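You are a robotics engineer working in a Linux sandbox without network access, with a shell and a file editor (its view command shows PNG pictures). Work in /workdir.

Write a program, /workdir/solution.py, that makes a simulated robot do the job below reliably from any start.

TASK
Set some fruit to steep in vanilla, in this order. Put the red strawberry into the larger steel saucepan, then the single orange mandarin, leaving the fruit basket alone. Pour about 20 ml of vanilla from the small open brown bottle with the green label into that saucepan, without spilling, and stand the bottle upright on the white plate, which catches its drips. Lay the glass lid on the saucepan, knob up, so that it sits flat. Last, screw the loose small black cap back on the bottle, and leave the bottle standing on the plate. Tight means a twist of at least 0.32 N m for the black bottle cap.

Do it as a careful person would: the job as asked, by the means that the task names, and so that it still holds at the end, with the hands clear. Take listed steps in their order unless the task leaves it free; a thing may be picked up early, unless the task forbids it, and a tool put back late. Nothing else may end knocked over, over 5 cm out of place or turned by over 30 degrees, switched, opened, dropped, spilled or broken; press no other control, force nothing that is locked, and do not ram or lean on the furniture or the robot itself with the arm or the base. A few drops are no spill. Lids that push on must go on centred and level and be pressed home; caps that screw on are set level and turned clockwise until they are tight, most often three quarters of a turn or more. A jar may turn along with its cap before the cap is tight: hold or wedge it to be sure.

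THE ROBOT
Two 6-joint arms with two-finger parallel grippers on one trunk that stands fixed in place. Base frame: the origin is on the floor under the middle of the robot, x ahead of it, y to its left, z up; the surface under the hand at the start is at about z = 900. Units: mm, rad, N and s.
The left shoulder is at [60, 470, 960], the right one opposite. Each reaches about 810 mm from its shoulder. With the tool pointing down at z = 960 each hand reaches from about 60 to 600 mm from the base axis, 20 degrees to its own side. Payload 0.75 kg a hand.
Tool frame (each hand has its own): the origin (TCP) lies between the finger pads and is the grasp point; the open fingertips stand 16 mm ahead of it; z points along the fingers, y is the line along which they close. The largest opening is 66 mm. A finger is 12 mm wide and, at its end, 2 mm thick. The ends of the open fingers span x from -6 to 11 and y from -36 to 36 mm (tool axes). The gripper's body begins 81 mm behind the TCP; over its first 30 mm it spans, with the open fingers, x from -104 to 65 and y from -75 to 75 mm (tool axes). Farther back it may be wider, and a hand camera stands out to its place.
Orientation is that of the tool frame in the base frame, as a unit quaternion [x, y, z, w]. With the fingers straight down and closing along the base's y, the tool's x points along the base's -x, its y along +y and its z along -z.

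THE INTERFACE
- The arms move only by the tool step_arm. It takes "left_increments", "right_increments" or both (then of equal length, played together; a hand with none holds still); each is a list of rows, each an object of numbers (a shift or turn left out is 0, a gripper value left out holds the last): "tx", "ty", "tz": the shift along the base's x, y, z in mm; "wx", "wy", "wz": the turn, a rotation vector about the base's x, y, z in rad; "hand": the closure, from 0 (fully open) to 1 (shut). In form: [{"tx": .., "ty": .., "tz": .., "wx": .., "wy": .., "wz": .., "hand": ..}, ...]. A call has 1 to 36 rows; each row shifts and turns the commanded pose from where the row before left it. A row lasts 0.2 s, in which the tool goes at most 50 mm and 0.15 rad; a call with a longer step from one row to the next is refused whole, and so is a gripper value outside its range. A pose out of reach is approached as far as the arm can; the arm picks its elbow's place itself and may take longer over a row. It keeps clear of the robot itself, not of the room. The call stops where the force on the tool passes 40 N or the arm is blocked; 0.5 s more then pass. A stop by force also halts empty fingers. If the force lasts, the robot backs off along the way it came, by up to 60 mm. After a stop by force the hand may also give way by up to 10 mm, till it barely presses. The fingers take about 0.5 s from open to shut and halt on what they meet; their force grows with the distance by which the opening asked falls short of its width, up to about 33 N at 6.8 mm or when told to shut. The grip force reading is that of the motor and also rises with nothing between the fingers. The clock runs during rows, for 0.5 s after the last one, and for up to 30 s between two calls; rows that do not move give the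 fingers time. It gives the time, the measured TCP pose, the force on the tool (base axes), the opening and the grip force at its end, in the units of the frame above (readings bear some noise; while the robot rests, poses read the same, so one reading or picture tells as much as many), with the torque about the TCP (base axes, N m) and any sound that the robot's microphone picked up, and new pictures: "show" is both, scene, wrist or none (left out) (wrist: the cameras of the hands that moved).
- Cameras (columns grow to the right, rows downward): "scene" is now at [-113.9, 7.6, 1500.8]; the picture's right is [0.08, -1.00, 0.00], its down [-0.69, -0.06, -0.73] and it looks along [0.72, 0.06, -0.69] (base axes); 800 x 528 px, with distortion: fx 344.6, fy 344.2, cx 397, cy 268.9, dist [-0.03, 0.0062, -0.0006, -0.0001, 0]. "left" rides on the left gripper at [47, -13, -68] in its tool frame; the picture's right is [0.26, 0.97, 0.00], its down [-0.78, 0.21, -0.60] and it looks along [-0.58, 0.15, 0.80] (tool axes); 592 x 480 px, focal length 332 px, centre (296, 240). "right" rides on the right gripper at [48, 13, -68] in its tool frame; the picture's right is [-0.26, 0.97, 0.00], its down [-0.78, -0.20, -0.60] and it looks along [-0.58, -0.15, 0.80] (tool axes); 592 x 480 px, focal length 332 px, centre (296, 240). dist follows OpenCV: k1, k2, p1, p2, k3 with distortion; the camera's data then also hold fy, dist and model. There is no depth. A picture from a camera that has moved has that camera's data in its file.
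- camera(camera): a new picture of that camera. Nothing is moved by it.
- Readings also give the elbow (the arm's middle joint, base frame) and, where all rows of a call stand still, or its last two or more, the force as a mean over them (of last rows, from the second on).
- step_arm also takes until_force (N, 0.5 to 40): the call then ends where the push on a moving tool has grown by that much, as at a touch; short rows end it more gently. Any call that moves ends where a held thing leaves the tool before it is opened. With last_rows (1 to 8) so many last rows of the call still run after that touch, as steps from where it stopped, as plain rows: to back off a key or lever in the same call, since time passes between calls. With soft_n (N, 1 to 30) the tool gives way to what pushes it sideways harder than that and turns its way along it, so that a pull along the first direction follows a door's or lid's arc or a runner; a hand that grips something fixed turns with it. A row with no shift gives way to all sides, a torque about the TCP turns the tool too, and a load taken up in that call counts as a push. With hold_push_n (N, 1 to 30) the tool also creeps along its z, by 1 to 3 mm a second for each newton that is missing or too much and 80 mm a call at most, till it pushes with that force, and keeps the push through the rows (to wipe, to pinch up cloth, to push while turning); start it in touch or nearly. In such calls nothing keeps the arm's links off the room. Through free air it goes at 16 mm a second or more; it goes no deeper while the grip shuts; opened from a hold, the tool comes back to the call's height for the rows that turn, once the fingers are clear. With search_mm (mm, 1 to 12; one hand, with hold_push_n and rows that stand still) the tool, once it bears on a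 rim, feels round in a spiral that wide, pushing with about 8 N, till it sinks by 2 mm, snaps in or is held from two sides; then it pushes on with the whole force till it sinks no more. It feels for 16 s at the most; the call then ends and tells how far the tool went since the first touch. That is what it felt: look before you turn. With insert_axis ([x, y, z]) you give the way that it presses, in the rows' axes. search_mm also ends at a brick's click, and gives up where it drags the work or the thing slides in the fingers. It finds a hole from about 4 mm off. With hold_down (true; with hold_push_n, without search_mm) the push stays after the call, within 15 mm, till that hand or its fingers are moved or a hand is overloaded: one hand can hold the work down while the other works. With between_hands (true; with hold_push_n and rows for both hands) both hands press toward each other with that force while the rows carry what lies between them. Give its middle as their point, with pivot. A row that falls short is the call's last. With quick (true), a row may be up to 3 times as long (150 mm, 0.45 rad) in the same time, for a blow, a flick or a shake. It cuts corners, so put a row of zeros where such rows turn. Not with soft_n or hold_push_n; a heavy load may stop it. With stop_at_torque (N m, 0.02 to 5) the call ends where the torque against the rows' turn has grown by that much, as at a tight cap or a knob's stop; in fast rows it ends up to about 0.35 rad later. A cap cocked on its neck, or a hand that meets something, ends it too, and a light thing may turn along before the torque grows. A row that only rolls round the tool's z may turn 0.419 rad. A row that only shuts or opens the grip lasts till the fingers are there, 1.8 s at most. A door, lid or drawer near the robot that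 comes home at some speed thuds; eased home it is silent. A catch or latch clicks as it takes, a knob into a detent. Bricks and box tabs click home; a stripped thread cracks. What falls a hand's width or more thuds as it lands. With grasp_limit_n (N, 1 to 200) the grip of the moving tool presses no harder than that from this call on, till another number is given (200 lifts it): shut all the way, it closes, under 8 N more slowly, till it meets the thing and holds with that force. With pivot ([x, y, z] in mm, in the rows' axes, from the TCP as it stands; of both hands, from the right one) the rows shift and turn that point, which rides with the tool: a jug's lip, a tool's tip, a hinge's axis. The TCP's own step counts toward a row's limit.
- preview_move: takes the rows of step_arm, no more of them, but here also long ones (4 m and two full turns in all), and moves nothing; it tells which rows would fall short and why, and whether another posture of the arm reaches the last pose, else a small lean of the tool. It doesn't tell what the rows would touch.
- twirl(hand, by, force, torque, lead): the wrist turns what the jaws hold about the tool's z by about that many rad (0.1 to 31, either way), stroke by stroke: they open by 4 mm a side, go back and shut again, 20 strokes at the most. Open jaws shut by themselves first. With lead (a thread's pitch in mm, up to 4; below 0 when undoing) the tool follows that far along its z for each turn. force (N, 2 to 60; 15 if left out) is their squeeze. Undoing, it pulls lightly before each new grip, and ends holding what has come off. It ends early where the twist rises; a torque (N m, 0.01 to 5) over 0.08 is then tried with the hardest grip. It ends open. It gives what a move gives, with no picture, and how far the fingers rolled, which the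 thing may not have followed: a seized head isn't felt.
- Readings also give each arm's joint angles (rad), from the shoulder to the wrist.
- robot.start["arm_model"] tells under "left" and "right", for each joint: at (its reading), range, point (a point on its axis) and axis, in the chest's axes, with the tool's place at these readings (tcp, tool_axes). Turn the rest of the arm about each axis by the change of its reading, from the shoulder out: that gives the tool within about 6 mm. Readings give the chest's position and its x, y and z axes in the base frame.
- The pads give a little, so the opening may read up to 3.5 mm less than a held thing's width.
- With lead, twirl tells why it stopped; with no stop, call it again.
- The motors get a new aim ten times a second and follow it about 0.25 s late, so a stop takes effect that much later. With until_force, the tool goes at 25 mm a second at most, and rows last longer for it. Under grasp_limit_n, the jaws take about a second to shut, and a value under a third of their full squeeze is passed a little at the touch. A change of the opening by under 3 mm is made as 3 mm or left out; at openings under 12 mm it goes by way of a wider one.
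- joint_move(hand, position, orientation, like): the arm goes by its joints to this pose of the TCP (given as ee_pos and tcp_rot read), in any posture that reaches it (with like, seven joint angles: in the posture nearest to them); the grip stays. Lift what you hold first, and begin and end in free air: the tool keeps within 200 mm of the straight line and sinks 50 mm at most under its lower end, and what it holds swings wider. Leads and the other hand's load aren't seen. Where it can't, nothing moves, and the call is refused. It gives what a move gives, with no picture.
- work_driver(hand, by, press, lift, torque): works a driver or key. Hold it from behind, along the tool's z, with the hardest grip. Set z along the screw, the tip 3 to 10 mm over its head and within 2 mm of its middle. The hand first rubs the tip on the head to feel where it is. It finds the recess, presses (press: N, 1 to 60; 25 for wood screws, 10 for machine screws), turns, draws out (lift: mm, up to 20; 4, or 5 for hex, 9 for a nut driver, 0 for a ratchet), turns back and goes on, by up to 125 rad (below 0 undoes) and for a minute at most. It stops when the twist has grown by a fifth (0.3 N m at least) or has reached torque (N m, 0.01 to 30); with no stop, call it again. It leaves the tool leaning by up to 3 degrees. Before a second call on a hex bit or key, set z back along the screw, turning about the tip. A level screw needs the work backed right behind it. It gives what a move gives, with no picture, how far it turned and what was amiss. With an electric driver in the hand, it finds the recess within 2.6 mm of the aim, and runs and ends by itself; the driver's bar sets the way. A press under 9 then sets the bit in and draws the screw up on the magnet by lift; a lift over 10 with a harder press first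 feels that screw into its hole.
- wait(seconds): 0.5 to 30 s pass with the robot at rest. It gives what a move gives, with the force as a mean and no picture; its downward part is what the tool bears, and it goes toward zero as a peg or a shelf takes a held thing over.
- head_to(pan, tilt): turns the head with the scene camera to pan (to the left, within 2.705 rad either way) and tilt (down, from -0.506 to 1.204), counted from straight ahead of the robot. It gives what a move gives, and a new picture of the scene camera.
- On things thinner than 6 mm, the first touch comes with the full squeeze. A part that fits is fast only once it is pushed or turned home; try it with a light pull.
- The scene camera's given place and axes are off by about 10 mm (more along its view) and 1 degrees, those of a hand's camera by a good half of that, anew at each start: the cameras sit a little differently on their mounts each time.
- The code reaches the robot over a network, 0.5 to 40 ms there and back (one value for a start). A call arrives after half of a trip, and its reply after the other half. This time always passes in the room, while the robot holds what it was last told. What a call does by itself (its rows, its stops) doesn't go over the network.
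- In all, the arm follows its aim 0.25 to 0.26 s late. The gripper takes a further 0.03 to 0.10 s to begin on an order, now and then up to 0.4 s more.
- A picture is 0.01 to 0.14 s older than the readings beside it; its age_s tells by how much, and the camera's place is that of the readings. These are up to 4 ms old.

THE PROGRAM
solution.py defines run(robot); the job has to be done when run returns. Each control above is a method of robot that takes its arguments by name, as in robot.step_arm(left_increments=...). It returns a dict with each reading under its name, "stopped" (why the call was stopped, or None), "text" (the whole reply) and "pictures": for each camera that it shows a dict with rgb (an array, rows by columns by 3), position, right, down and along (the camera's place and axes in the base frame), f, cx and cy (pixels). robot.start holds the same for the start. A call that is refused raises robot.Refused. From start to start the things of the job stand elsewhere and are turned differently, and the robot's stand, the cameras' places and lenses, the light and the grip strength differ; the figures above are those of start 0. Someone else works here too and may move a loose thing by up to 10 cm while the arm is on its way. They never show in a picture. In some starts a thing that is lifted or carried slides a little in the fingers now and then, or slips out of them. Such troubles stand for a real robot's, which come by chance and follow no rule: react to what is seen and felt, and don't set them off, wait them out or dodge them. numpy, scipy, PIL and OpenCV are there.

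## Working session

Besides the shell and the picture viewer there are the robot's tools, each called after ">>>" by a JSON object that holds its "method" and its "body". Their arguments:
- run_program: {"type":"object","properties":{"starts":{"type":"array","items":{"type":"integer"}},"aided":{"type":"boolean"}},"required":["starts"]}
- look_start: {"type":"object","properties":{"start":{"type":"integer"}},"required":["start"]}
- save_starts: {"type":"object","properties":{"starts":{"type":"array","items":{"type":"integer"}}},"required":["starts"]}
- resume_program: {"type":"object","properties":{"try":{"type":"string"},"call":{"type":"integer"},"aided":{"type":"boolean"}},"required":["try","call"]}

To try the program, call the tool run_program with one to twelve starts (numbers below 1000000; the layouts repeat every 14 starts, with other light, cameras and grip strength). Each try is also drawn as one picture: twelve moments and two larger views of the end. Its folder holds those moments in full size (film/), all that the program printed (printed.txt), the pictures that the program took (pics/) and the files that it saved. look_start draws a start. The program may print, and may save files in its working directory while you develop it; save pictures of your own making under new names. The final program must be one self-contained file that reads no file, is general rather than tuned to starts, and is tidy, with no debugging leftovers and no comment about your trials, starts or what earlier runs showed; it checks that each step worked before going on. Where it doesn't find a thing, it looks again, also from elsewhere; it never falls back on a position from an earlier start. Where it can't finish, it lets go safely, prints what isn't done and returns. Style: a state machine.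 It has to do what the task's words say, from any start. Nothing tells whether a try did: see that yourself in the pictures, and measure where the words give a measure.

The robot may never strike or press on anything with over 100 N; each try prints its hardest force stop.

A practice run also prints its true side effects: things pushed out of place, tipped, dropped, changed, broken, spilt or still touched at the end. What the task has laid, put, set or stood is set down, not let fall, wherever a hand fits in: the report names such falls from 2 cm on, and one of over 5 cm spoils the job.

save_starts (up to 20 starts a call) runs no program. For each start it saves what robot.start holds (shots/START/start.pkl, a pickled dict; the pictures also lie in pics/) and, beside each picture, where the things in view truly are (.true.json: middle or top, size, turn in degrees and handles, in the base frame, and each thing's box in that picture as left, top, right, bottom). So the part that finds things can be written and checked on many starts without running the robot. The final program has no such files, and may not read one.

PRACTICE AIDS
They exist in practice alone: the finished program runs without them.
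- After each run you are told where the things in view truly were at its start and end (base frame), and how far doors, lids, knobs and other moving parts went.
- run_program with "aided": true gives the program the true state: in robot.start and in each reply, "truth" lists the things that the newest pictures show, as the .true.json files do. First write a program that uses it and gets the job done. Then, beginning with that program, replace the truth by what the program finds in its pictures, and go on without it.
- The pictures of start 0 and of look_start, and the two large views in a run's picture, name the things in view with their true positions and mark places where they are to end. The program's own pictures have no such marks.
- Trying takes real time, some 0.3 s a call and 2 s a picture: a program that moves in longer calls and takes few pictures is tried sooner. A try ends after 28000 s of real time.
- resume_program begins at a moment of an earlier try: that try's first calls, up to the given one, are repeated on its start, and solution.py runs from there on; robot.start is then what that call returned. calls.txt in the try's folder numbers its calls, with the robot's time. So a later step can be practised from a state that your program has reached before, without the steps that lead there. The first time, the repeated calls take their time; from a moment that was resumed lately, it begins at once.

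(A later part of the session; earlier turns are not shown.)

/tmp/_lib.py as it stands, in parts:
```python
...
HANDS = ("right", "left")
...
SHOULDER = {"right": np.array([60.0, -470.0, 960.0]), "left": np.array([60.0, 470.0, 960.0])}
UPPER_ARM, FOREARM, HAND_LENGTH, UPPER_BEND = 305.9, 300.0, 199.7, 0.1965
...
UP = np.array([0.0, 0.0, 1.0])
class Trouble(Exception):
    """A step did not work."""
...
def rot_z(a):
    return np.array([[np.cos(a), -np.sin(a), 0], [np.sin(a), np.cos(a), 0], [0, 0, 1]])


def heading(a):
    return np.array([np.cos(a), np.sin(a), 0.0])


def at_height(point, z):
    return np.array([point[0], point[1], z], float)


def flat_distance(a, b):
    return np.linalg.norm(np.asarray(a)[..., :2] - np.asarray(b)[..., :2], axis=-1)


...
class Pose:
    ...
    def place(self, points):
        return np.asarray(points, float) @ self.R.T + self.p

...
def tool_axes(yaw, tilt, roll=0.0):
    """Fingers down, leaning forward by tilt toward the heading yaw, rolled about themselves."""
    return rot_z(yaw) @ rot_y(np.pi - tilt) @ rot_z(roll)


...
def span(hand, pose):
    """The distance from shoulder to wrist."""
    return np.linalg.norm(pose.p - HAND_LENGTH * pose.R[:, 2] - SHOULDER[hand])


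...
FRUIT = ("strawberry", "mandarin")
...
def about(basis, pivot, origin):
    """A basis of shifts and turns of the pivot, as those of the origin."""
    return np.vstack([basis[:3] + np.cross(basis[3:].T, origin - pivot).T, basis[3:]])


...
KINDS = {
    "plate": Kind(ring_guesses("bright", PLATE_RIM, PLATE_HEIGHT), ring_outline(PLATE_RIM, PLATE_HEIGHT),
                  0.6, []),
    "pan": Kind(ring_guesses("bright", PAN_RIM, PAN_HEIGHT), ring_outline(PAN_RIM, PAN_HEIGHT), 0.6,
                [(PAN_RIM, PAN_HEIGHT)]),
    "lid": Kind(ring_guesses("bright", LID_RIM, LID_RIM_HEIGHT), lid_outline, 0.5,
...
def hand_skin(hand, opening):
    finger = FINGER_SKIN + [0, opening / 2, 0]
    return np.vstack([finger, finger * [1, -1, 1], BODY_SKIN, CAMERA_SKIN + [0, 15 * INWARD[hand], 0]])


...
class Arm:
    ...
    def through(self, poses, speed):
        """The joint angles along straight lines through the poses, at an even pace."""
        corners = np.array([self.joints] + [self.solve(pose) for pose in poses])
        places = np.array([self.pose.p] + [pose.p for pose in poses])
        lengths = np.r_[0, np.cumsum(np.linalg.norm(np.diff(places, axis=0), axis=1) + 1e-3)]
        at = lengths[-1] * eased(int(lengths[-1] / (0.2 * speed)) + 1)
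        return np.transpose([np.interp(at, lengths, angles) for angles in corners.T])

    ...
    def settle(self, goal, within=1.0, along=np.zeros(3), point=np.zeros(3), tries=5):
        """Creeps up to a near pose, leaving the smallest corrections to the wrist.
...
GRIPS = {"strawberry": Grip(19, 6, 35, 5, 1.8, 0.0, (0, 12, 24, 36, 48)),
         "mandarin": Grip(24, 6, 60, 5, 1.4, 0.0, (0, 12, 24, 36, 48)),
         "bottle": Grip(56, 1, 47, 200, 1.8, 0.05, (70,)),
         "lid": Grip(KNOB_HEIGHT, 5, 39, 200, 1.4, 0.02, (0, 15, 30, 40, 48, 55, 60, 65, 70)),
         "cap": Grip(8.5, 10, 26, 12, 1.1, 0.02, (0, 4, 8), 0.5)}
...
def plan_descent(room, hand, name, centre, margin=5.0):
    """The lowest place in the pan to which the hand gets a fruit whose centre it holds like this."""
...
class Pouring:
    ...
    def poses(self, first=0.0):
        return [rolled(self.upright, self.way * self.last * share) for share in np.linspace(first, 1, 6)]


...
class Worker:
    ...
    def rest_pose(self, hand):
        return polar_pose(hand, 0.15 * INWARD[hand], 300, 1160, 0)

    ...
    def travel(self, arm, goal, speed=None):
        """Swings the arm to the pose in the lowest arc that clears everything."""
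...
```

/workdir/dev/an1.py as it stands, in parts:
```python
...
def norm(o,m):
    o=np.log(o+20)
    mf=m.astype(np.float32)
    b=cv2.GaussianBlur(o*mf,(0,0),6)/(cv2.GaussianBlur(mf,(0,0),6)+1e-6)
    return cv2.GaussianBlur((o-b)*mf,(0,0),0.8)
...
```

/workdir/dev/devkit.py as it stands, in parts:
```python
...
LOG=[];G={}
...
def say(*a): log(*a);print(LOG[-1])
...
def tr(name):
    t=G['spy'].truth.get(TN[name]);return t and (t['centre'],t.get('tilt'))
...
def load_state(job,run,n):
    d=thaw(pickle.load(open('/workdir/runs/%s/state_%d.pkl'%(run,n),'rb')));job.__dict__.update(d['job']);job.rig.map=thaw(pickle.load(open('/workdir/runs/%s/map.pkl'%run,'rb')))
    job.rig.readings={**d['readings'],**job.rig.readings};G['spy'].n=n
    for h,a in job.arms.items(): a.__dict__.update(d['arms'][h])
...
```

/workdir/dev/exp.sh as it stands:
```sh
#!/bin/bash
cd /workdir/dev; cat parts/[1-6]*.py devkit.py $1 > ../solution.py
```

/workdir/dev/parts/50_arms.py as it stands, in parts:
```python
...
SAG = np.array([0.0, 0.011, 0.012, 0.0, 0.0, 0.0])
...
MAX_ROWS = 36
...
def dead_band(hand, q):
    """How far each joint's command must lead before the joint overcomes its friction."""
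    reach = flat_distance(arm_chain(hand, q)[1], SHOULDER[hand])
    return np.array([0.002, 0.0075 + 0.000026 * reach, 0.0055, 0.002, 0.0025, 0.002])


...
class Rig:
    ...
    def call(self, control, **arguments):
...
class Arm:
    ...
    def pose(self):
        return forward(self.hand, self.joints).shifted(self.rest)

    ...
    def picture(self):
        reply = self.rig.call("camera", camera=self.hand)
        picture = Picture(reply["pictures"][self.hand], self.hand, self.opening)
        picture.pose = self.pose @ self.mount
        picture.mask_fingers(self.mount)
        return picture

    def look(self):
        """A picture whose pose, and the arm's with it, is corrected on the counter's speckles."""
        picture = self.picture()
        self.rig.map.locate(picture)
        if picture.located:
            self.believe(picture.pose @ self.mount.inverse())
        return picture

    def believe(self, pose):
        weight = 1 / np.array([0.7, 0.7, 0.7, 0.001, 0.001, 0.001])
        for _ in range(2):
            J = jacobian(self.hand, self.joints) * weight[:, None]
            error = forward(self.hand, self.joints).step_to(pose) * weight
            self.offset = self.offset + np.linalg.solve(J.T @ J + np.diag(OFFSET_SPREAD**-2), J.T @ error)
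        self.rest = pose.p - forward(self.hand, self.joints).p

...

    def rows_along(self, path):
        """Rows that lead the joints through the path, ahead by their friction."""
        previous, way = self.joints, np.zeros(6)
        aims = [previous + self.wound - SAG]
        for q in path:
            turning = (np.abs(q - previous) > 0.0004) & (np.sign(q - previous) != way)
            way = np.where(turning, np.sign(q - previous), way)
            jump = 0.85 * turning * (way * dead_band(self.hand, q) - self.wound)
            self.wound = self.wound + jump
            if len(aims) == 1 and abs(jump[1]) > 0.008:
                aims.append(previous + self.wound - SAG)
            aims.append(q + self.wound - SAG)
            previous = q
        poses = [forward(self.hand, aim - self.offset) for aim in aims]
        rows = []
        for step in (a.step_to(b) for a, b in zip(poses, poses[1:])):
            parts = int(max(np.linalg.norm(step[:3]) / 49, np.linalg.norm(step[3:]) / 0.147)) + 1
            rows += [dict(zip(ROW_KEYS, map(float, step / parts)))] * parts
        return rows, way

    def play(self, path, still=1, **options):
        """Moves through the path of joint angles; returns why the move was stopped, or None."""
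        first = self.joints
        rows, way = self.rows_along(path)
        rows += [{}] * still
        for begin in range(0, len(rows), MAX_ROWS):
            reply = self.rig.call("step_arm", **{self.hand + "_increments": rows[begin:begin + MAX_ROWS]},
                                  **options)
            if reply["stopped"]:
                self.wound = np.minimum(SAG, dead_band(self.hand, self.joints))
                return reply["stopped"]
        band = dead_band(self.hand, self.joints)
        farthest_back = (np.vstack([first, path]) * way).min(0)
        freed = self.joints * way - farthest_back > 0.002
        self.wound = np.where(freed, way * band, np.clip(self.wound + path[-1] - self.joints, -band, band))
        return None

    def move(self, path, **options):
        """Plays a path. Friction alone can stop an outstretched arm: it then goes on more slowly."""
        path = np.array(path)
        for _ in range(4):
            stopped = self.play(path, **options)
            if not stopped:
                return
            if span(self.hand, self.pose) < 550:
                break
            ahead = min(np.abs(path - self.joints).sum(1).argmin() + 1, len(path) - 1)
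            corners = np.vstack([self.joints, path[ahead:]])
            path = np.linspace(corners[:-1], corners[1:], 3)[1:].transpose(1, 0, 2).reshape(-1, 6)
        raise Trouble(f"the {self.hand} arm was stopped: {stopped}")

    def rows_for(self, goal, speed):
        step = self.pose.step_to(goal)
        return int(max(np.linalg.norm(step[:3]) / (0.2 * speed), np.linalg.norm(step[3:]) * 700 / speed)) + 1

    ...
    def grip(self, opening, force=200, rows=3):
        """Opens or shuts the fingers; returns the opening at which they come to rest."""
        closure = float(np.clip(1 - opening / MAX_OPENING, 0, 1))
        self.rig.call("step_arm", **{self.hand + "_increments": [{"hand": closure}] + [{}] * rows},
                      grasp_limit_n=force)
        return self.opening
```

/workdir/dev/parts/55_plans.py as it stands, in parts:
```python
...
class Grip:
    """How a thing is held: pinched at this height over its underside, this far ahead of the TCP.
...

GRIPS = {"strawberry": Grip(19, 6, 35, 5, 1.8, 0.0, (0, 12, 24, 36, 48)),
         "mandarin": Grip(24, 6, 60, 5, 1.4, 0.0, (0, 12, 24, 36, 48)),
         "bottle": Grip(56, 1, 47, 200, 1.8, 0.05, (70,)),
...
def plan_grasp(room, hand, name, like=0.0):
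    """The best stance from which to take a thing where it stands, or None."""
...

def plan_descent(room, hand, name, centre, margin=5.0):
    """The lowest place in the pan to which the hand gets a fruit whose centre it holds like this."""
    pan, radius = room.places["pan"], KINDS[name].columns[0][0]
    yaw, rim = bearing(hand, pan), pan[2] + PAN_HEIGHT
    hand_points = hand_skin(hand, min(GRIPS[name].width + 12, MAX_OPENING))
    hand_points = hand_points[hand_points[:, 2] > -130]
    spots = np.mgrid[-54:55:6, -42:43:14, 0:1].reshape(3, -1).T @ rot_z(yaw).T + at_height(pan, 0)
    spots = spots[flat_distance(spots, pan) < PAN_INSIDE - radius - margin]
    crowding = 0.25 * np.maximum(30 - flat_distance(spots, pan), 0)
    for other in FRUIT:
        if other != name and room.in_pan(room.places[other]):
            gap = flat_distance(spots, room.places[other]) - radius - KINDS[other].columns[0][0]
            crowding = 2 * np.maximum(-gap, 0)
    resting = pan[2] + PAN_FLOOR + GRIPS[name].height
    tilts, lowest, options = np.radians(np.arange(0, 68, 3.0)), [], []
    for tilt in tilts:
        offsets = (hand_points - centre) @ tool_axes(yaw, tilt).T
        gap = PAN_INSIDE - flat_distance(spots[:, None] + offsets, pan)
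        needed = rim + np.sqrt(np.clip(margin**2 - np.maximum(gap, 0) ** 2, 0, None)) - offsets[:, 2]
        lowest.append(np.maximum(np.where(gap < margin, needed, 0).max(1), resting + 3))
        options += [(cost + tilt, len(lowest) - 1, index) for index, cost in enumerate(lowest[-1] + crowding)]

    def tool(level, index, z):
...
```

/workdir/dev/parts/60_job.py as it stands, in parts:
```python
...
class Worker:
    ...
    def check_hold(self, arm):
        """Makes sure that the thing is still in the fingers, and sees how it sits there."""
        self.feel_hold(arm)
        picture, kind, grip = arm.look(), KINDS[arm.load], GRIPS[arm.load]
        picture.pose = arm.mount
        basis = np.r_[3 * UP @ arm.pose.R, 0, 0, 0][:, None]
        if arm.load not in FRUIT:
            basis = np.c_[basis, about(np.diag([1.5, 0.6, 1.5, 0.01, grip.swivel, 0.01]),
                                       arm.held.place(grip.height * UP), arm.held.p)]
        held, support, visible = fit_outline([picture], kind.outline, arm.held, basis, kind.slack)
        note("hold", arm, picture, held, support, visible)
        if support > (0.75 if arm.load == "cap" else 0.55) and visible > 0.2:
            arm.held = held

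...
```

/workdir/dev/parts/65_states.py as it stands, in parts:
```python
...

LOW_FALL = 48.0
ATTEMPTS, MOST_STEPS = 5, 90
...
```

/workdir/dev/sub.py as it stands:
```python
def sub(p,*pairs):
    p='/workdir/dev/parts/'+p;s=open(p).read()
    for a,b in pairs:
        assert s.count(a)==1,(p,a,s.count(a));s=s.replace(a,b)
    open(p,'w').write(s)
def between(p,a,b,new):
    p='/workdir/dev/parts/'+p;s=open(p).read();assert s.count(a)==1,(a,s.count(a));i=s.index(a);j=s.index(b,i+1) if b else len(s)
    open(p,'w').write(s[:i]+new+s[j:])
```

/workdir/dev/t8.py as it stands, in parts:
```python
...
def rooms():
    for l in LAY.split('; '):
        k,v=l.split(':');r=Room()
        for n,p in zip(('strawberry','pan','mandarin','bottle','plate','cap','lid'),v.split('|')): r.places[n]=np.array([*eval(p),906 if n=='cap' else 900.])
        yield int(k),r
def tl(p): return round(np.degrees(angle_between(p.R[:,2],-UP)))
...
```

>>> {"method": "run_program", "body": {"starts": [3,31,0,1], "aided": true}}

```text
start 3: the program ran to its end; ended at 47 s after 28 calls; force stops 6, the hardest at 40 N; side effects: none; picture: runs/020_start3/film.png
truly, at the start (base frame, mm): strawberry middle [320.0, -243.0, 922.0], turned -131.0 degrees; saucepan middle [693.0, 30.0, 949.0], turned 0.0 degrees; mandarin middle [566.0, 181.0, 923.0], turned 89.0 degrees; vanilla extract bottle middle [500.0, -159.0, 962.0], turned 170.0 degrees; side plate middle [395.0, -10.0, 910.0], turned -90.0 degrees; saucepan lid middle [371.0, 237.0, 929.0], turned 81.0 degrees; silicone spatula middle [430.0, 500.0, 906.0], turned -90.0 degrees; ramekin middle [650.0, -410.0, 923.0], turned -90.0 degrees; hob power key middle [644.0, 505.0, 903.0], slid to -0.0 (shut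 0.0, open 2.0); hob plus key middle [644.0, 542.0, 903.0], slid to -0.0 (shut 0.0, open 2.0); hob minus key middle [644.0, 570.0, 903.0], slid to -0.0 (shut 0.0, open 2.0)
truly, at the end (base frame, mm): strawberry middle [320.0, -243.0, 922.0], turned -131.0 degrees; saucepan middle [693.0, 30.0, 949.0], turned 0.0 degrees; mandarin middle [566.0, 181.0, 923.0], turned 89.0 degrees; vanilla extract bottle middle [500.0, -159.0, 962.0], turned 170.0 degrees; side plate middle [395.0, -10.0, 910.0], turned -90.0 degrees; saucepan lid middle [371.0, 237.0, 929.0], turned 81.0 degrees; measuring cup middle [704.0, 253.0, 928.0], turned -125.0 degrees; whisk middle [730.0, -290.0, 927.0], turned 3.0 degrees; teaspoon middle [680.0, -200.0, 907.0], turned -4.0 degrees; spoon middle [690.0, -135.0, 909.0], turned 2.0 degrees; ramekin middle [650.0, -410.0, 923.0], turned -90.0 degrees; ramekin middle [780.0, -420.0, 923.0], turned -90.0 degrees; lid middle [930.0, 200.0, 1031.0], turned -65.0 degrees; double cream carton middle [930.0, 200.0, 966.0], turned -65.0 degrees; dial middle [890.0, -150.0, 948.0], turned to 0.0 degrees (shut 0.0, open 355.0); kitchen timer middle [890.0, -150.0, 917.0], turned -90.0 degrees
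truly, parts that move: hob power key slides from 0 (shut) to 2 (open) mm: -0 at the start, -0 to -0 on the way, -0 at the end; hob plus key slides from 0 (shut) to 2 (open) mm: -0 at the start, -0 to -0 on the way, -0 at the end; hob minus key slides from 0 (shut) to 2 (open) mm: -0 at the start, -0 to -0 on the way, -0 at the end; dial turns from 0 (shut) to 355 (open) degrees: 0 at the start, 0 to 0 on the way, 0 at the end
right 550:23 569:25 578:29 587:32 590:32 594:32 600:31 597:37 591:39 585:36 580:34 570:29 549:27
left 549:27 569:32 579:34 586:37 590:36 595:39 600:36 596:27! 595:35! 591:37! 587:36! 584:36! 579:33!
sim 47 s, real 43 s

start 31: the program ran to its end; ended at 47 s after 28 calls; force stops 6, the hardest at 40 N; side effects: none; picture: runs/020_start31/film.png
truly, at the start (base frame, mm): strawberry middle [320.0, -243.0, 922.0], turned -131.0 degrees; saucepan middle [693.0, 30.0, 949.0], turned 0.0 degrees; mandarin middle [566.0, 181.0, 923.0], turned 89.0 degrees; vanilla extract bottle middle [500.0, -159.0, 962.0], turned 170.0 degrees; side plate middle [395.0, -10.0, 910.0], turned -90.0 degrees; saucepan lid middle [371.0, 237.0, 929.0], turned 81.0 degrees; silicone spatula middle [430.0, 500.0, 906.0], turned -90.0 degrees; black bottle cap middle [395.0, -62.0, 914.0], turned -90.0 degrees
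truly, at the end (base frame, mm): strawberry middle [320.0, -243.0, 922.0], turned -131.0 degrees; saucepan middle [693.0, 30.0, 949.0], turned 0.0 degrees; mandarin middle [566.0, 181.0, 923.0], turned 89.0 degrees; vanilla extract bottle middle [500.0, -159.0, 962.0], turned 170.0 degrees; side plate middle [395.0, -10.0, 910.0], turned -90.0 degrees; saucepan lid middle [371.0, 237.0, 929.0], turned 81.0 degrees; measuring cup middle [704.0, 253.0, 928.0], turned -125.0 degrees; whisk middle [730.0, -290.0, 927.0], turned 3.0 degrees; teaspoon middle [680.0, -200.0, 907.0], turned -4.0 degrees; spoon middle [690.0, -135.0, 909.0], turned 2.0 degrees; ramekin middle [650.0, -410.0, 923.0], turned -90.0 degrees; ramekin middle [780.0, -420.0, 923.0], turned -90.0 degrees; lid middle [930.0, 200.0, 1031.0], turned -65.0 degrees; double cream carton middle [930.0, 200.0, 966.0], turned -65.0 degrees; dial middle [890.0, -150.0, 948.0], turned to 0.0 degrees (shut 0.0, open 355.0); kitchen timer middle [890.0, -150.0, 917.0], turned -90.0 degrees
truly, parts that move: dial turns from 0 (shut) to 355 (open) degrees: 0 at the start, 0 to 0 on the way, 0 at the end; hob power key slides from 0 (shut) to 2 (open) mm: -0 at the start, -0 to -0 on the way, -0 at the end
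right 547:17 570:26 580:19 585:30 591:32 594:32 600:31 596:39 591:29 586:37 579:34 570:32 551:28
left 549:27 569:32 579:34 586:36 589:37 597:38 598:37 597:35! 596:36! 593:38! 591:38! 587:36! 584:36!
sim 47 s, real 44 s

start 0: the program ran to its end; ended at 50 s after 28 calls; force stops 6, the hardest at 40 N; side effects: none; picture: runs/020_start0/film.png
truly, at the start (base frame, mm): strawberry middle [351.0, -232.0, 922.0], turned 55.0 degrees; saucepan middle [693.0, 30.0, 949.0], turned 0.0 degrees; mandarin middle [563.0, 234.0, 923.0], turned -156.0 degrees; vanilla extract bottle middle [431.0, -210.0, 962.0], turned -119.0 degrees; side plate middle [395.0, -10.0, 910.0], turned -90.0 degrees; saucepan lid middle [401.0, 246.0, 929.0], turned -12.0 degrees; silicone spatula middle [430.0, 500.0, 906.0], turned -90.0 degrees; hob power key middle [644.0, 505.0, 903.0], slid to -0.0 (shut 0.0, open 2.0); ramekin middle [650.0, -410.0, 923.0], turned -90.0 degrees; hob plus key middle [644.0, 542.0, 903.0], slid to -0.0 (shut 0.0, open 2.0); hob minus key middle [644.0, 570.0, 903.0], slid to -0.0 (shut 0.0, open 2.0)
truly, at the end (base frame, mm): strawberry middle [351.0, -232.0, 922.0], turned 55.0 degrees; saucepan middle [693.0, 30.0, 949.0], turned 0.0 degrees; mandarin middle [563.0, 234.0, 923.0], turned -156.0 degrees; vanilla extract bottle middle [431.0, -210.0, 962.0], turned -119.0 degrees; side plate middle [395.0, -10.0, 910.0], turned -90.0 degrees; saucepan lid middle [401.0, 246.0, 929.0], turned -12.0 degrees; measuring cup middle [704.0, 253.0, 928.0], turned -125.0 degrees; whisk middle [730.0, -290.0, 927.0], turned 3.0 degrees; teaspoon middle [680.0, -200.0, 907.0], turned -4.0 degrees; spoon middle [690.0, -135.0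, 909.0], turned 2.0 degrees; ramekin middle [650.0, -410.0, 923.0], turned -90.0 degrees; ramekin middle [780.0, -420.0, 923.0], turned -90.0 degrees; dial middle [890.0, -150.0, 948.0], turned to 0.0 degrees (shut 0.0, open 355.0); lid middle [930.0, 200.0, 1031.0], turned -65.0 degrees; kitchen timer middle [890.0, -150.0, 917.0], turned -90.0 degrees; double cream carton middle [930.0, 200.0, 966.0], turned -65.0 degrees
truly, parts that move: hob power key slides from 0 (shut) to 2 (open) mm: -0 at the start, -0 to -0 on the way, -0 at the end; hob plus key slides from 0 (shut) to 2 (open) mm: -0 at the start, -0 to -0 on the way, -0 at the end; hob minus key slides from 0 (shut) to 2 (open) mm: -0 at the start, -0 to -0 on the way, -0 at the end; dial turns from 0 (shut) to 355 (open) degrees: 0 at the start, 0 to 0 on the way, 0 at the end
right 547:26 570:30 580:33 585:34 591:3 595:36 600:35 598:1! 595:35! 586:37 580:37 571:35 549:29
left 549:27 568:31 579:33 584:34 590:36 596:36 600:35 599:12! 596:34! 592:36! 588:35! 572:35 550:31
sim 50 s, real 43 s

start 1: the program ran to its end; ended at 50 s after 28 calls; force stops 3, the hardest at 40 N; side effects: none; picture: runs/020_start1/film.png
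truly, at the start (base frame, mm): strawberry middle [339.0, -162.0, 922.0], turned 32.0 degrees; saucepan middle [714.0, 128.0, 949.0], turned -7.0 degrees; mandarin middle [580.0, 300.0, 923.0], turned -90.0 degrees; vanilla extract bottle middle [408.0, -121.0, 962.0], turned 107.0 degrees; side plate middle [373.0, 76.0, 910.0], turned 176.0 degrees; saucepan lid middle [399.0, 334.0, 929.0], turned 1.0 degrees; black bottle cap middle [321.0, 80.0, 914.0], turned 176.0 degrees
truly, at the end (base frame, mm): strawberry middle [339.0, -162.0, 922.0], turned 32.0 degrees; saucepan middle [714.0, 128.0, 949.0], turned -7.0 degrees; mandarin middle [580.0, 300.0, 923.0], turned -90.0 degrees; vanilla extract bottle middle [408.0, -121.0, 962.0], turned 107.0 degrees; side plate middle [373.0, 76.0, 910.0], turned 176.0 degrees; saucepan lid middle [399.0, 334.0, 929.0], turned 1.0 degrees; whisk middle [730.0, -190.0, 927.0], turned 3.0 degrees; ramekin middle [650.0, -310.0, 923.0], turned -90.0 degrees; ramekin middle [780.0, -320.0, 923.0], turned -90.0 degrees; measuring cup middle [704.0, 353.0, 928.0], turned -125.0 degrees; teaspoon middle [680.0, -100.0, 907.0], turned -4.0 degrees; lid middle [930.0, 300.0, 1031.0], turned -65.0 degrees; double cream carton middle [930.0, 300.0, 966.0], turned -65.0 degrees; spoon middle [690.0, -35.0, 909.0], turned 2.0 degrees; lid middle [960.0, -350.0, 944.0], turned -82.0 degrees; cream cheese tub middle [960.0, -350.0, 923.0], turned -82.0 degrees
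truly, parts that move: dial turns from 0 (shut) to 355 (open) degrees: 0 at the start, 0 to 0 on the way, 0 at the end
right 550:23 568:26 579:32 586:33 590:33 596:36 598:35 597:21! 592:5! 590:26! 582:36 569:33 550:29
left 548:25 570:29 579:31 585:32 590:34 596:34 600:33 596:38 592:38 585:36 579:32 569:32 552:28
sim 50 s, real 40 s
```

```bash
cd /workdir/dev; cat > /tmp/ed.py <<'E'
from sub import *
sub('50_arms.py',
('''    def rows_along(self, path):
        """Rows that lead the joints through the path, ahead by their friction."""''',
'''    def rows_along(self, path, by_turns):
        """Rows that lead the joints through the path, ahead by their friction.

        By turns, the one of shoulder and elbow that stands still is eased first.
        """'''),
('''        for q in path:
            turning =''','''        for q in path:
            idle = (q == previous) & np.array([0, 1, 1, 0, 0, 0], bool)
            if by_turns and idle.any():
                self.wound, way = np.where(idle, 0, self.wound), np.where(idle, 0, way)
                aims.append(previous + self.wound - SAG)
            turning ='''),
('def play(self, path, still=1, **options):','def play(self, path, still=1, by_turns=False, **options):'),
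('self.rows_along(path)','self.rows_along(path, by_turns)'))
between('50_arms.py','    def move(self, path, **options):','    def rows_for(','''    def stairs(self, path):
        """The path with shoulder and elbow taking turns, whichever raises the hand first."""
        steps = [self.joints]
        for index, q in enumerate(path):
            change = (q - steps[-1])[1:3]
            if change.prod() < 0 and min(q[2], steps[-1][2]) < 1.15:
                if np.abs(change * [2, 1]).max() < 0.05 and index < len(path) - 1:
                    continue
                steps.append(np.where(np.arange(6) == 1 + change.argmax(), steps[-1], q))
            steps.append(q)
        return np.array(steps[1:])

    def move(self, path):
        """Plays a path. An outstretched arm is stopped by its own friction when shoulder and elbow
        turn against each other: it then goes on with the two taking turns."""
        path = np.array(path)
        stopped = self.play(path)
        for _ in range(3):
            if stopped and span(self.hand, self.pose) > 530:
                path = path[min(np.abs(path - self.joints).sum(1).argmin() + 1, len(path) - 1):]
                stopped = self.play(self.stairs(path), by_turns=True)
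        if stopped:
            raise Trouble(f"the {self.hand} arm was stopped: {stopped}")

''')
between('60_job.py','''        picture, kind, grip = arm.look(), KINDS[arm.load], GRIPS[arm.load]''','''        held, support, visible = fit''','''        picture, kind, grip = arm.look(), KINDS[arm.load], GRIPS[arm.load]
        if arm.load in FRUIT:
            return
        picture.pose = arm.mount
        basis = np.c_[np.r_[3 * UP @ arm.pose.R, 0, 0, 0],
                      about(np.diag([1.5, 0.6, 1.5, 0.01, grip.swivel, 0.01]), arm.held.place(grip.height * UP), arm.held.p)]
''')
E
PYTHONPATH=. python /tmp/ed.py; cat t8.py | head -30; cat > t19.py <<'E'
from lib import *
def best(dist,name,roll,depth,margin,full,aside=3,rail=75):
    hand='left';pan=at_height(SHOULDER[hand]+dist*heading(-0.6),900);yaw=-0.6;rim=992.7;radius=KINDS[name].columns[0][0]
    hp=hand_skin(hand,min(GRIPS[name].width+12,66));hp=hp[hp[:,2]>-200];centre=np.array([aside,0,depth])
    spots=np.mgrid[-54:55:6,-42:43:7,0:1].reshape(3,-1).T@rot_z(yaw).T+at_height(pan,0);spots=spots[flat_distance(spots,pan)<82-radius-margin]
    resting=904+GRIPS[name].height;b=(999,)
    for tilt in np.radians(np.arange(0,70,3.)):
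        ax=tool_axes(yaw,tilt,roll);off=(hp-centre)@ax.T
        gap=82-flat_distance(spots[:,None]+off,pan)
        need=rim+np.sqrt(np.clip(margin**2-np.maximum(gap,0)**2,0,None))-off[:,2]
        low=np.maximum(np.where(gap<margin,need,0).max(1),resting+3)
        tcp=spots+low[:,None]*UP-ax@centre;ok=np.linalg.norm(tcp-HAND_LENGTH*ax[:,2]-SHOULDER[hand],axis=1)<full
        if ok.any():
            i=np.where(ok,low,9999).argmin();b=min(b,(round(low[i]-resting),round(np.degrees(tilt)),*np.round((spots[i]-at_height(pan,0))@rot_z(yaw))[:2].astype(int).tolist()))
    return b
for name in FRUIT:
  for dist in (620,670,704,737):
    print(name[:3],dist,[(r,best(dist,name,np.radians(r),6,5,599)) for r in (0,-30,30,-60,60,-90,90)])
E
python t19.py
```

```text
from lib import *
LAY="""0:(351,-232)|(610,30)|(563,234)|(431,-210)|(395,-10)|(395,-62)|(401,246); 1:(339,-162)|(631,138)|(580,300)|(408,-121)|(373,76)|(321,80)|(399,334); 2:(374,39)|(610,230)|(556,432)|(485,-83)|(395,190)|(395,138)|(420,400); 3:(320,-243)|(610,30)|(566,181)|(500,-159)|(395,-10)|(395,-62)|(371,237); 4:(427,-158)|(610,30)|(580,200)|(509,-198)|(395,-10)|(395,-62)|(441,251); 5:(297,-224)|(610,30)|(563,228)|(460,-255)|(373,-12)|(425,-8)|(383,231); 6:(356,-222)|(610,80)|(555,316)|(525,-216)|(360,42)|(358,94)|(387,278); 7:(329,-232)|(615,16)|(556,245)|(470,-316)|(377,-18)|(325,-15)|(400,228); 8:(424,-285)|(610,-20)|(569,125)|(541,-335)|(373,-114)|(422,-98)|(390,205); 9:(294,-306)|(610,-20)|(563,222)|(545,-209)|(395,-60)|(395,-112)|(362,186); 10:(452,-222)|(610,30)|(560,188)|(529,-199)|(395,-10)|(395,-62)|(365,228); 11:(315,-209)|(609,91)|(568,267)|(443,-152)|(374,5)|(322,4)|(403,299); 12:(412,-211)|(610,30)|(551,203)|(480,-210)|(371,-1)|(367,51)|(376,243); 13:(369,-250)|(610,80)|(569,277)|(414,-123)|(393,65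)|(341,60)|(414,305)"""
def rooms():
    for l in LAY.split('; '):
        k,v=l.split(':');r=Room()
        for n,p in zip(('strawberry','pan','mandarin','bottle','plate','cap','lid'),v.split('|')): r.places[n]=np.array([*eval(p),906 if n=='cap' else 900.])
        yield int(k),r
def tl(p): return round(np.degrees(angle_between(p.R[:,2],-UP)))
if __name__=='__main__':
  for k,r in rooms():
    t=time.time();out=[]
    for n in GRIPS:
        o=n[:3]
        for h in HANDS:
            s=plan_grasp(r,h,n)
            if s: o+=' %s%d/%.1f'%(h[0],tl(s.down),s.cost)
        out.append(o)
    t1=time.time()
    for n in ('strawberry','mandarin'):
        for h in HANDS:
            d=plan_descent(r,h,n,np.array([3,0,6.]))
            out.append('%s%s %s'%(n[0],h[0],d and '%.0f@%d'%(d.fall,tl(d.poses[-1]))))
    t2=time.time()
    for h in HANDS:
        p=plan_pouring(r,h,GRIPS['bottle'].hold(np.radians(70)));out.append('P%s %s'%(h[0],p and '%.1f z%.0f t%d w%d'%(p.cost,p.upright.p[2],tl(p.upright),p.way)))
    print(k,'|'.join(out),'%.1f %.1f %.1f'%(t1-t,t2-t1,time.time()-t2))
str 620 [(0, (3, 18, 12, 14)), (-30, (3, 24, 30, -7)), (30, (3, 21, 24, 14)), (-60, (3, 27, 42, -7)), (60, (3, 27, 42, 7)), (-90, (3, 24, 42, -7)), (90, (3, 24, 42, 7))]
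str 670 [(0, (24, 39, 36, 0)), (-30, (31, 30, 0, -28)), (30, (32, 42, 42, 14)), (-60, (46, 33, 6, -14)), (60, (46, 33, 6, 7)), (-90, (46, 33, 12, -14)), (90, (46, 33, 12, -7))]
str 704 [(0, (44, 33, -24, 0)), (-30, (51, 42, 6, -21)), (30, (57, 42, 0, 21)), (-60, (70, 39, -12, -14)), (60, (70, 39, -12, 7)), (-90, (68, 42, 0, -7)), (90, (68, 42, 0, 0))]
str 737 [(0, (57, 42, -30, 0)), (-30, (70, 45, -24, -35)), (30, (70, 45, -24, 35)), (-60, (82, 48, -18, -21)), (60, (82, 48, -18, -7)), (-90, (81, 45, -24, -7)), (90, (81, 45, -24, 0))]
man 620 [(0, (3, 15, 0, 0)), (-30, (3, 21, 24, -7)), (30, (3, 21, 24, 7)), (-60, (3, 24, 36, -7)), (60, (3, 24, 36, 7)), (-90, (9, 24, 36, -7)), (90, (9, 24, 36, 7))]
man 670 [(0, (19, 39, 36, 0)), (-30, (31, 33, 6, -21)), (30, (35, 33, 12, 7)), (-60, (47, 36, 18, -28)), (60, (47, 36, 18, -7)), (-90, (48, 36, 18, -7)), (90, (48, 36, 18, 7))]
man 704 [(0, (39, 54, 42, 7)), (-30, (51, 45, 12, -28)), (30, (57, 42, 0, 35)), (-60, (71, 48, 18, -28)), (60, (71, 48, 18, -7)), (-90, (70, 48, 18, -7)), (90, (70, 48, 18, 7))]
man 737 [(0, (54, 45, -24, 0)), (-30, (72, 45, -30, -28)), (30, (72, 45, -30, 28)), (-60, (86, 48, -18, -14)), (60, (86, 48, -18, 14)), (-90, (86, 48, -18, -7)), (90, (86, 48, -18, 0))]
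```

```bash
cd /workdir/dev; cat > e16.py <<'E'
def body(job,spy):
    load_state(job,'019_start3',76)
    arm=job.arms['left'];name='strawberry';room=job.room
    centre=arm.held.place(19*UP);d=plan_descent(room,'left',name,centre)
    job.travel(arm,d.poses[0]);arm.settle(d.poses[0],within=3)
    arm.move(arm.through(d.poses[1:UPTO],50));spy.camera(camera='left');say('fall',d.fall,tr(name))
    arm.load=None;arm.grip(arm.opening+12);spy.camera(camera='left');say(tr(name))
    arm.move(arm.through(d.poses[UPTO-2::-1],70));job.travel(arm,job.rest_pose('left'));say(tr(name),[l[:60] for l in LOG if 'STOP' in l])
UPTO=3
E
./exp.sh e16.py
```

```text
(no output)
```

>>> {"method": "resume_program", "body": {"try": "019_start3", "call": 76, "aided": true}}

```text
start 3: the program ran to its end; ended at 137 s after 12 calls; force stops 2, the hardest at 40 N; side effects: strawberry was dropped, not set down; strawberry was let fall 8 cm into its place; picture: runs/021_start3/film.png
truly, at the start (base frame, mm): strawberry middle [320.0, -243.0, 922.0], turned -131.0 degrees; saucepan middle [693.0, 30.0, 949.0], turned 0.0 degrees; mandarin middle [566.0, 181.0, 923.0], turned 89.0 degrees; vanilla extract bottle middle [500.0, -159.0, 962.0], turned 170.0 degrees; side plate middle [395.0, -10.0, 910.0], turned -90.0 degrees; saucepan lid middle [371.0, 237.0, 929.0], turned 81.0 degrees; silicone spatula middle [430.0, 500.0, 906.0], turned -90.0 degrees; ramekin middle [650.0, -410.0, 923.0], turned -90.0 degrees; hob power key middle [644.0, 505.0, 903.0], slid to -0.0 (shut 0.0, open 2.0); hob plus key middle [644.0, 542.0, 903.0], slid to -0.0 (shut 0.0, open 2.0); hob minus key middle [644.0, 570.0, 903.0], slid to -0.0 (shut 0.0, open 2.0)
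truly, at the end (base frame, mm): strawberry middle [648.0, -10.0, 921.0], turned -130.0 degrees; saucepan middle [693.0, 30.0, 949.0], turned 0.0 degrees; mandarin middle [566.0, 181.0, 923.0], turned 89.0 degrees; vanilla extract bottle middle [500.0, -159.0, 962.0], turned 170.0 degrees; side plate middle [395.0, -10.0, 910.0], turned -90.0 degrees; saucepan lid middle [371.0, 237.0, 929.0], turned 81.0 degrees; silicone spatula middle [430.0, 500.0, 906.0], turned -90.0 degrees; ramekin middle [650.0, -410.0, 923.0], turned -90.0 degrees; hob power key middle [644.0, 505.0, 903.0], slid to -0.0 (shut 0.0, open 2.0); hob plus key middle [644.0, 542.0, 903.0], slid to -0.0 (shut 0.0, open 2.0); hob minus key middle [644.0, 570.0, 903.0], slid to -0.0 (shut 0.0, open 2.0); back right ring key middle [644.0, 607.0, 903.0], slid to -0.0 (shut 0.0, open 2.0); front right ring key middle [644.0, 633.0, 903.0], slid to -0.0 (shut 0.0, open 2.0); top baking drawer middle [495.0, 365.0, 756.0], slid to 0.0 (shut 0.0, open 380.0); whisk middle [730.0, -290.0, 927.0], turned 3.0 degrees; black bottle cap middle [395.0, -62.0, 914.0], turned -90.0 degrees
truly, parts that move: hob power key slides from 0 (shut) to 2 (open) mm: -0 at the start, -0 to -0 on the way, -0 at the end; hob plus key slides from 0 (shut) to 2 (open) mm: -0 at the start, -0 to -0 on the way, -0 at the end; hob minus key slides from 0 (shut) to 2 (open) mm: -0 at the start, -0 to -0 on the way, -0 at the end; back right ring key slides from 0 (shut) to 2 (open) mm: -0 at the start, -0 to -0 on the way, -0 at the end; top baking drawer slides from 0 (shut) to 380 (open) mm: 0 at the start, 0 to 0 on the way, 0 at the end; front right ring key slides from 0 (shut) to 2 (open) mm: -0 at the start, -0 to -0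 on the way, -0 at the end; dial turns from 0 (shut) to 355 (open) degrees: 0 at the start, 0 to 0 on the way, 0 at the end
[84 131] fall 49.488729837546316 ([587.0, 48.0, 1015.0], 14)
[86 132] ([637.0, -12.0, 922.0], 97)
[88 137] ([648.0, -10.0, 921.0], 99) ['[82 130] STOP stopped in row 4 (left hand): the force on the', '[85 132] STOP stopped in row 1 (left hand): the force on the']
sim 137 s, real 21 s
```

```bash
cd /workdir/dev; cat > /tmp/ed.py <<'E'
from sub import *
sub('55_plans.py',
('Grip(19, 6, 35, 5, 1.8, 0.0, (0, 12, 24, 36, 48))','Grip(20, 11, 35, 5, 1.5, 0.0, (0, 12, 24, 36, 48), 5.0)'),
('Grip(24, 6, 60, 5, 1.4, 0.0, (0, 12, 24, 36, 48))','Grip(24, 11, 60, 5, 1.4, 0.0, (0, 12, 24, 36, 48), 5.0)'),
('centre, margin=5.0):','centre, margin=2.5):'),
('PAN_INSIDE - radius - margin]','PAN_INSIDE - radius - 6]'),
('crowding = 0.25 * np.maximum','crowding = 0.1 * np.maximum'),
('crowding = 2 * np.maximum(-gap, 0)','crowding = 0.5 * np.maximum(-gap, 0)'),
('np.radians(np.arange(0, 68, 3.0))','np.radians(np.arange(0, 68, 1.5))'),
)
between('50_arms.py','''        for begin in range(0, len(rows), MAX_ROWS):''','''        band = dead_band''','''        stopped = self.send(rows, **options)
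        if stopped:
            return stopped
''')
sub('50_arms.py',
('''    def play(self, path''','''    def send(self, rows, **options):
        for begin in range(0, len(rows), MAX_ROWS):
            reply = self.rig.call("step_arm", **{self.hand + "_increments": rows[begin:begin + MAX_ROWS]},
                                  **options)
            if reply["stopped"]:
                self.wound = np.minimum(SAG, dead_band(self.hand, self.joints))
                return reply["stopped"]
        return None

    def play(self, path'''),
('''        self.rig.call("step_arm", **{self.hand + "_increments": [{"hand": closure}] + [{}] * rows},
                      grasp_limit_n=force)
''','''        for _ in range(2):
            if not self.send([{"hand": closure}] + [{}] * rows, grasp_limit_n=force):
                break
'''))
sub('65_states.py',('LOW_FALL = 48.0','LOW_FALL = 25.0'))
E
PYTHONPATH=. python /tmp/ed.py; cat > t20.py <<'E'
from t8 import *
for k,r in rooms():
    out=[];t=time.time()
    for n in FRUIT:
        for h in HANDS:
            d=plan_descent(r,h,n,GRIPS[n].pinch);g=plan_grasp(r,h,n)
            out.append('%s%s %s g%s'%(n[0],h[0],d and '%.0f@%d'%(d.fall,tl(d.poses[-1])),g and tl(g.down)))
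    print(k,' | '.join(out),'%.1fs'%(time.time()-t))
E
python t20.py
```

```text
0 sr 49@42 g0 | sl 33@52 gNone | mr 47@45 gNone | ml 34@33 g12 0.7s
1 sr None g0 | sl 5@39 g48 | mr None gNone | ml 6@34 g12 0.8s
2 sr None g24 | sl 3@0 g12 | mr None gNone | ml 3@18 g0 0.8s
3 sr 49@42 g0 | sl 33@52 gNone | mr 47@45 gNone | ml 34@33 g24 0.7s
4 sr 49@42 g0 | sl 33@52 g48 | mr 47@45 gNone | ml 34@33 g24 0.7s
5 sr 49@42 g0 | sl 33@52 g48 | mr 47@45 gNone | ml 34@33 g12 0.7s
6 sr 61@51 g0 | sl 14@38 gNone | mr 59@51 gNone | ml 13@40 g0 0.7s
7 sr 47@43 g0 | sl 40@36 gNone | mr 45@42 gNone | ml 38@39 g12 0.8s
8 sr 36@34 g0 | sl 47@43 gNone | mr 35@34 gNone | ml 45@42 g24 0.7s
9 sr 36@34 g0 | sl 47@43 gNone | mr 35@34 gNone | ml 45@42 g12 0.7s
10 sr 49@42 g0 | sl 33@52 gNone | mr 47@45 gNone | ml 34@33 g12 0.7s
11 sr 64@52 g0 | sl 7@40 g48 | mr 63@54 gNone | ml 10@38 g12 0.7s
12 sr 49@42 g12 | sl 33@52 gNone | mr 47@45 gNone | ml 34@33 g12 0.8s
13 sr 61@51 g0 | sl 14@38 gNone | mr 59@51 gNone | ml 13@40 g12 0.7s
```

```bash
cd /workdir; ls dev dev/parts; wc -l dev/parts/*
```

```text
dev:
an1.py
an2.py
an3.py
devkit.py
e10.py
e11.py
e12.py
e13.py
e14.py
e15.py
e16.py
e2.py
e3.py
e4.py
e5.py
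e6.py
e7.py
e8.py
e9.py
exp.sh
fing.pkl
fing.py
kin0.py
lg.sh
lib.py
mont.py
parts
sub.py
t1.py
t10.py
t11.py
t12.py
t13.py
t14.py
t15.py
t16.py
t17.py
t18.py
t19.py
t2.py
t20.py
t3.py
t4.py
t5.py
t6.py
t7.py
t8.py
t8b.py
t9.py
v.py

dev/parts:
10_geometry.py
20_pictures.py
30_map.py
40_things.py
45_room.py
50_arms.py
55_plans.py
57_gauge.py
60_job.py
65_states.py
   152 dev/parts/10_geometry.py
   145 dev/parts/20_pictures.py
   173 dev/parts/30_map.py
   341 dev/parts/40_things.py
   108 dev/parts/45_room.py
   254 dev/parts/50_arms.py
   277 dev/parts/55_plans.py
    35 dev/parts/57_gauge.py
   272 dev/parts/60_job.py
   496 dev/parts/65_states.py
  2253 total
```

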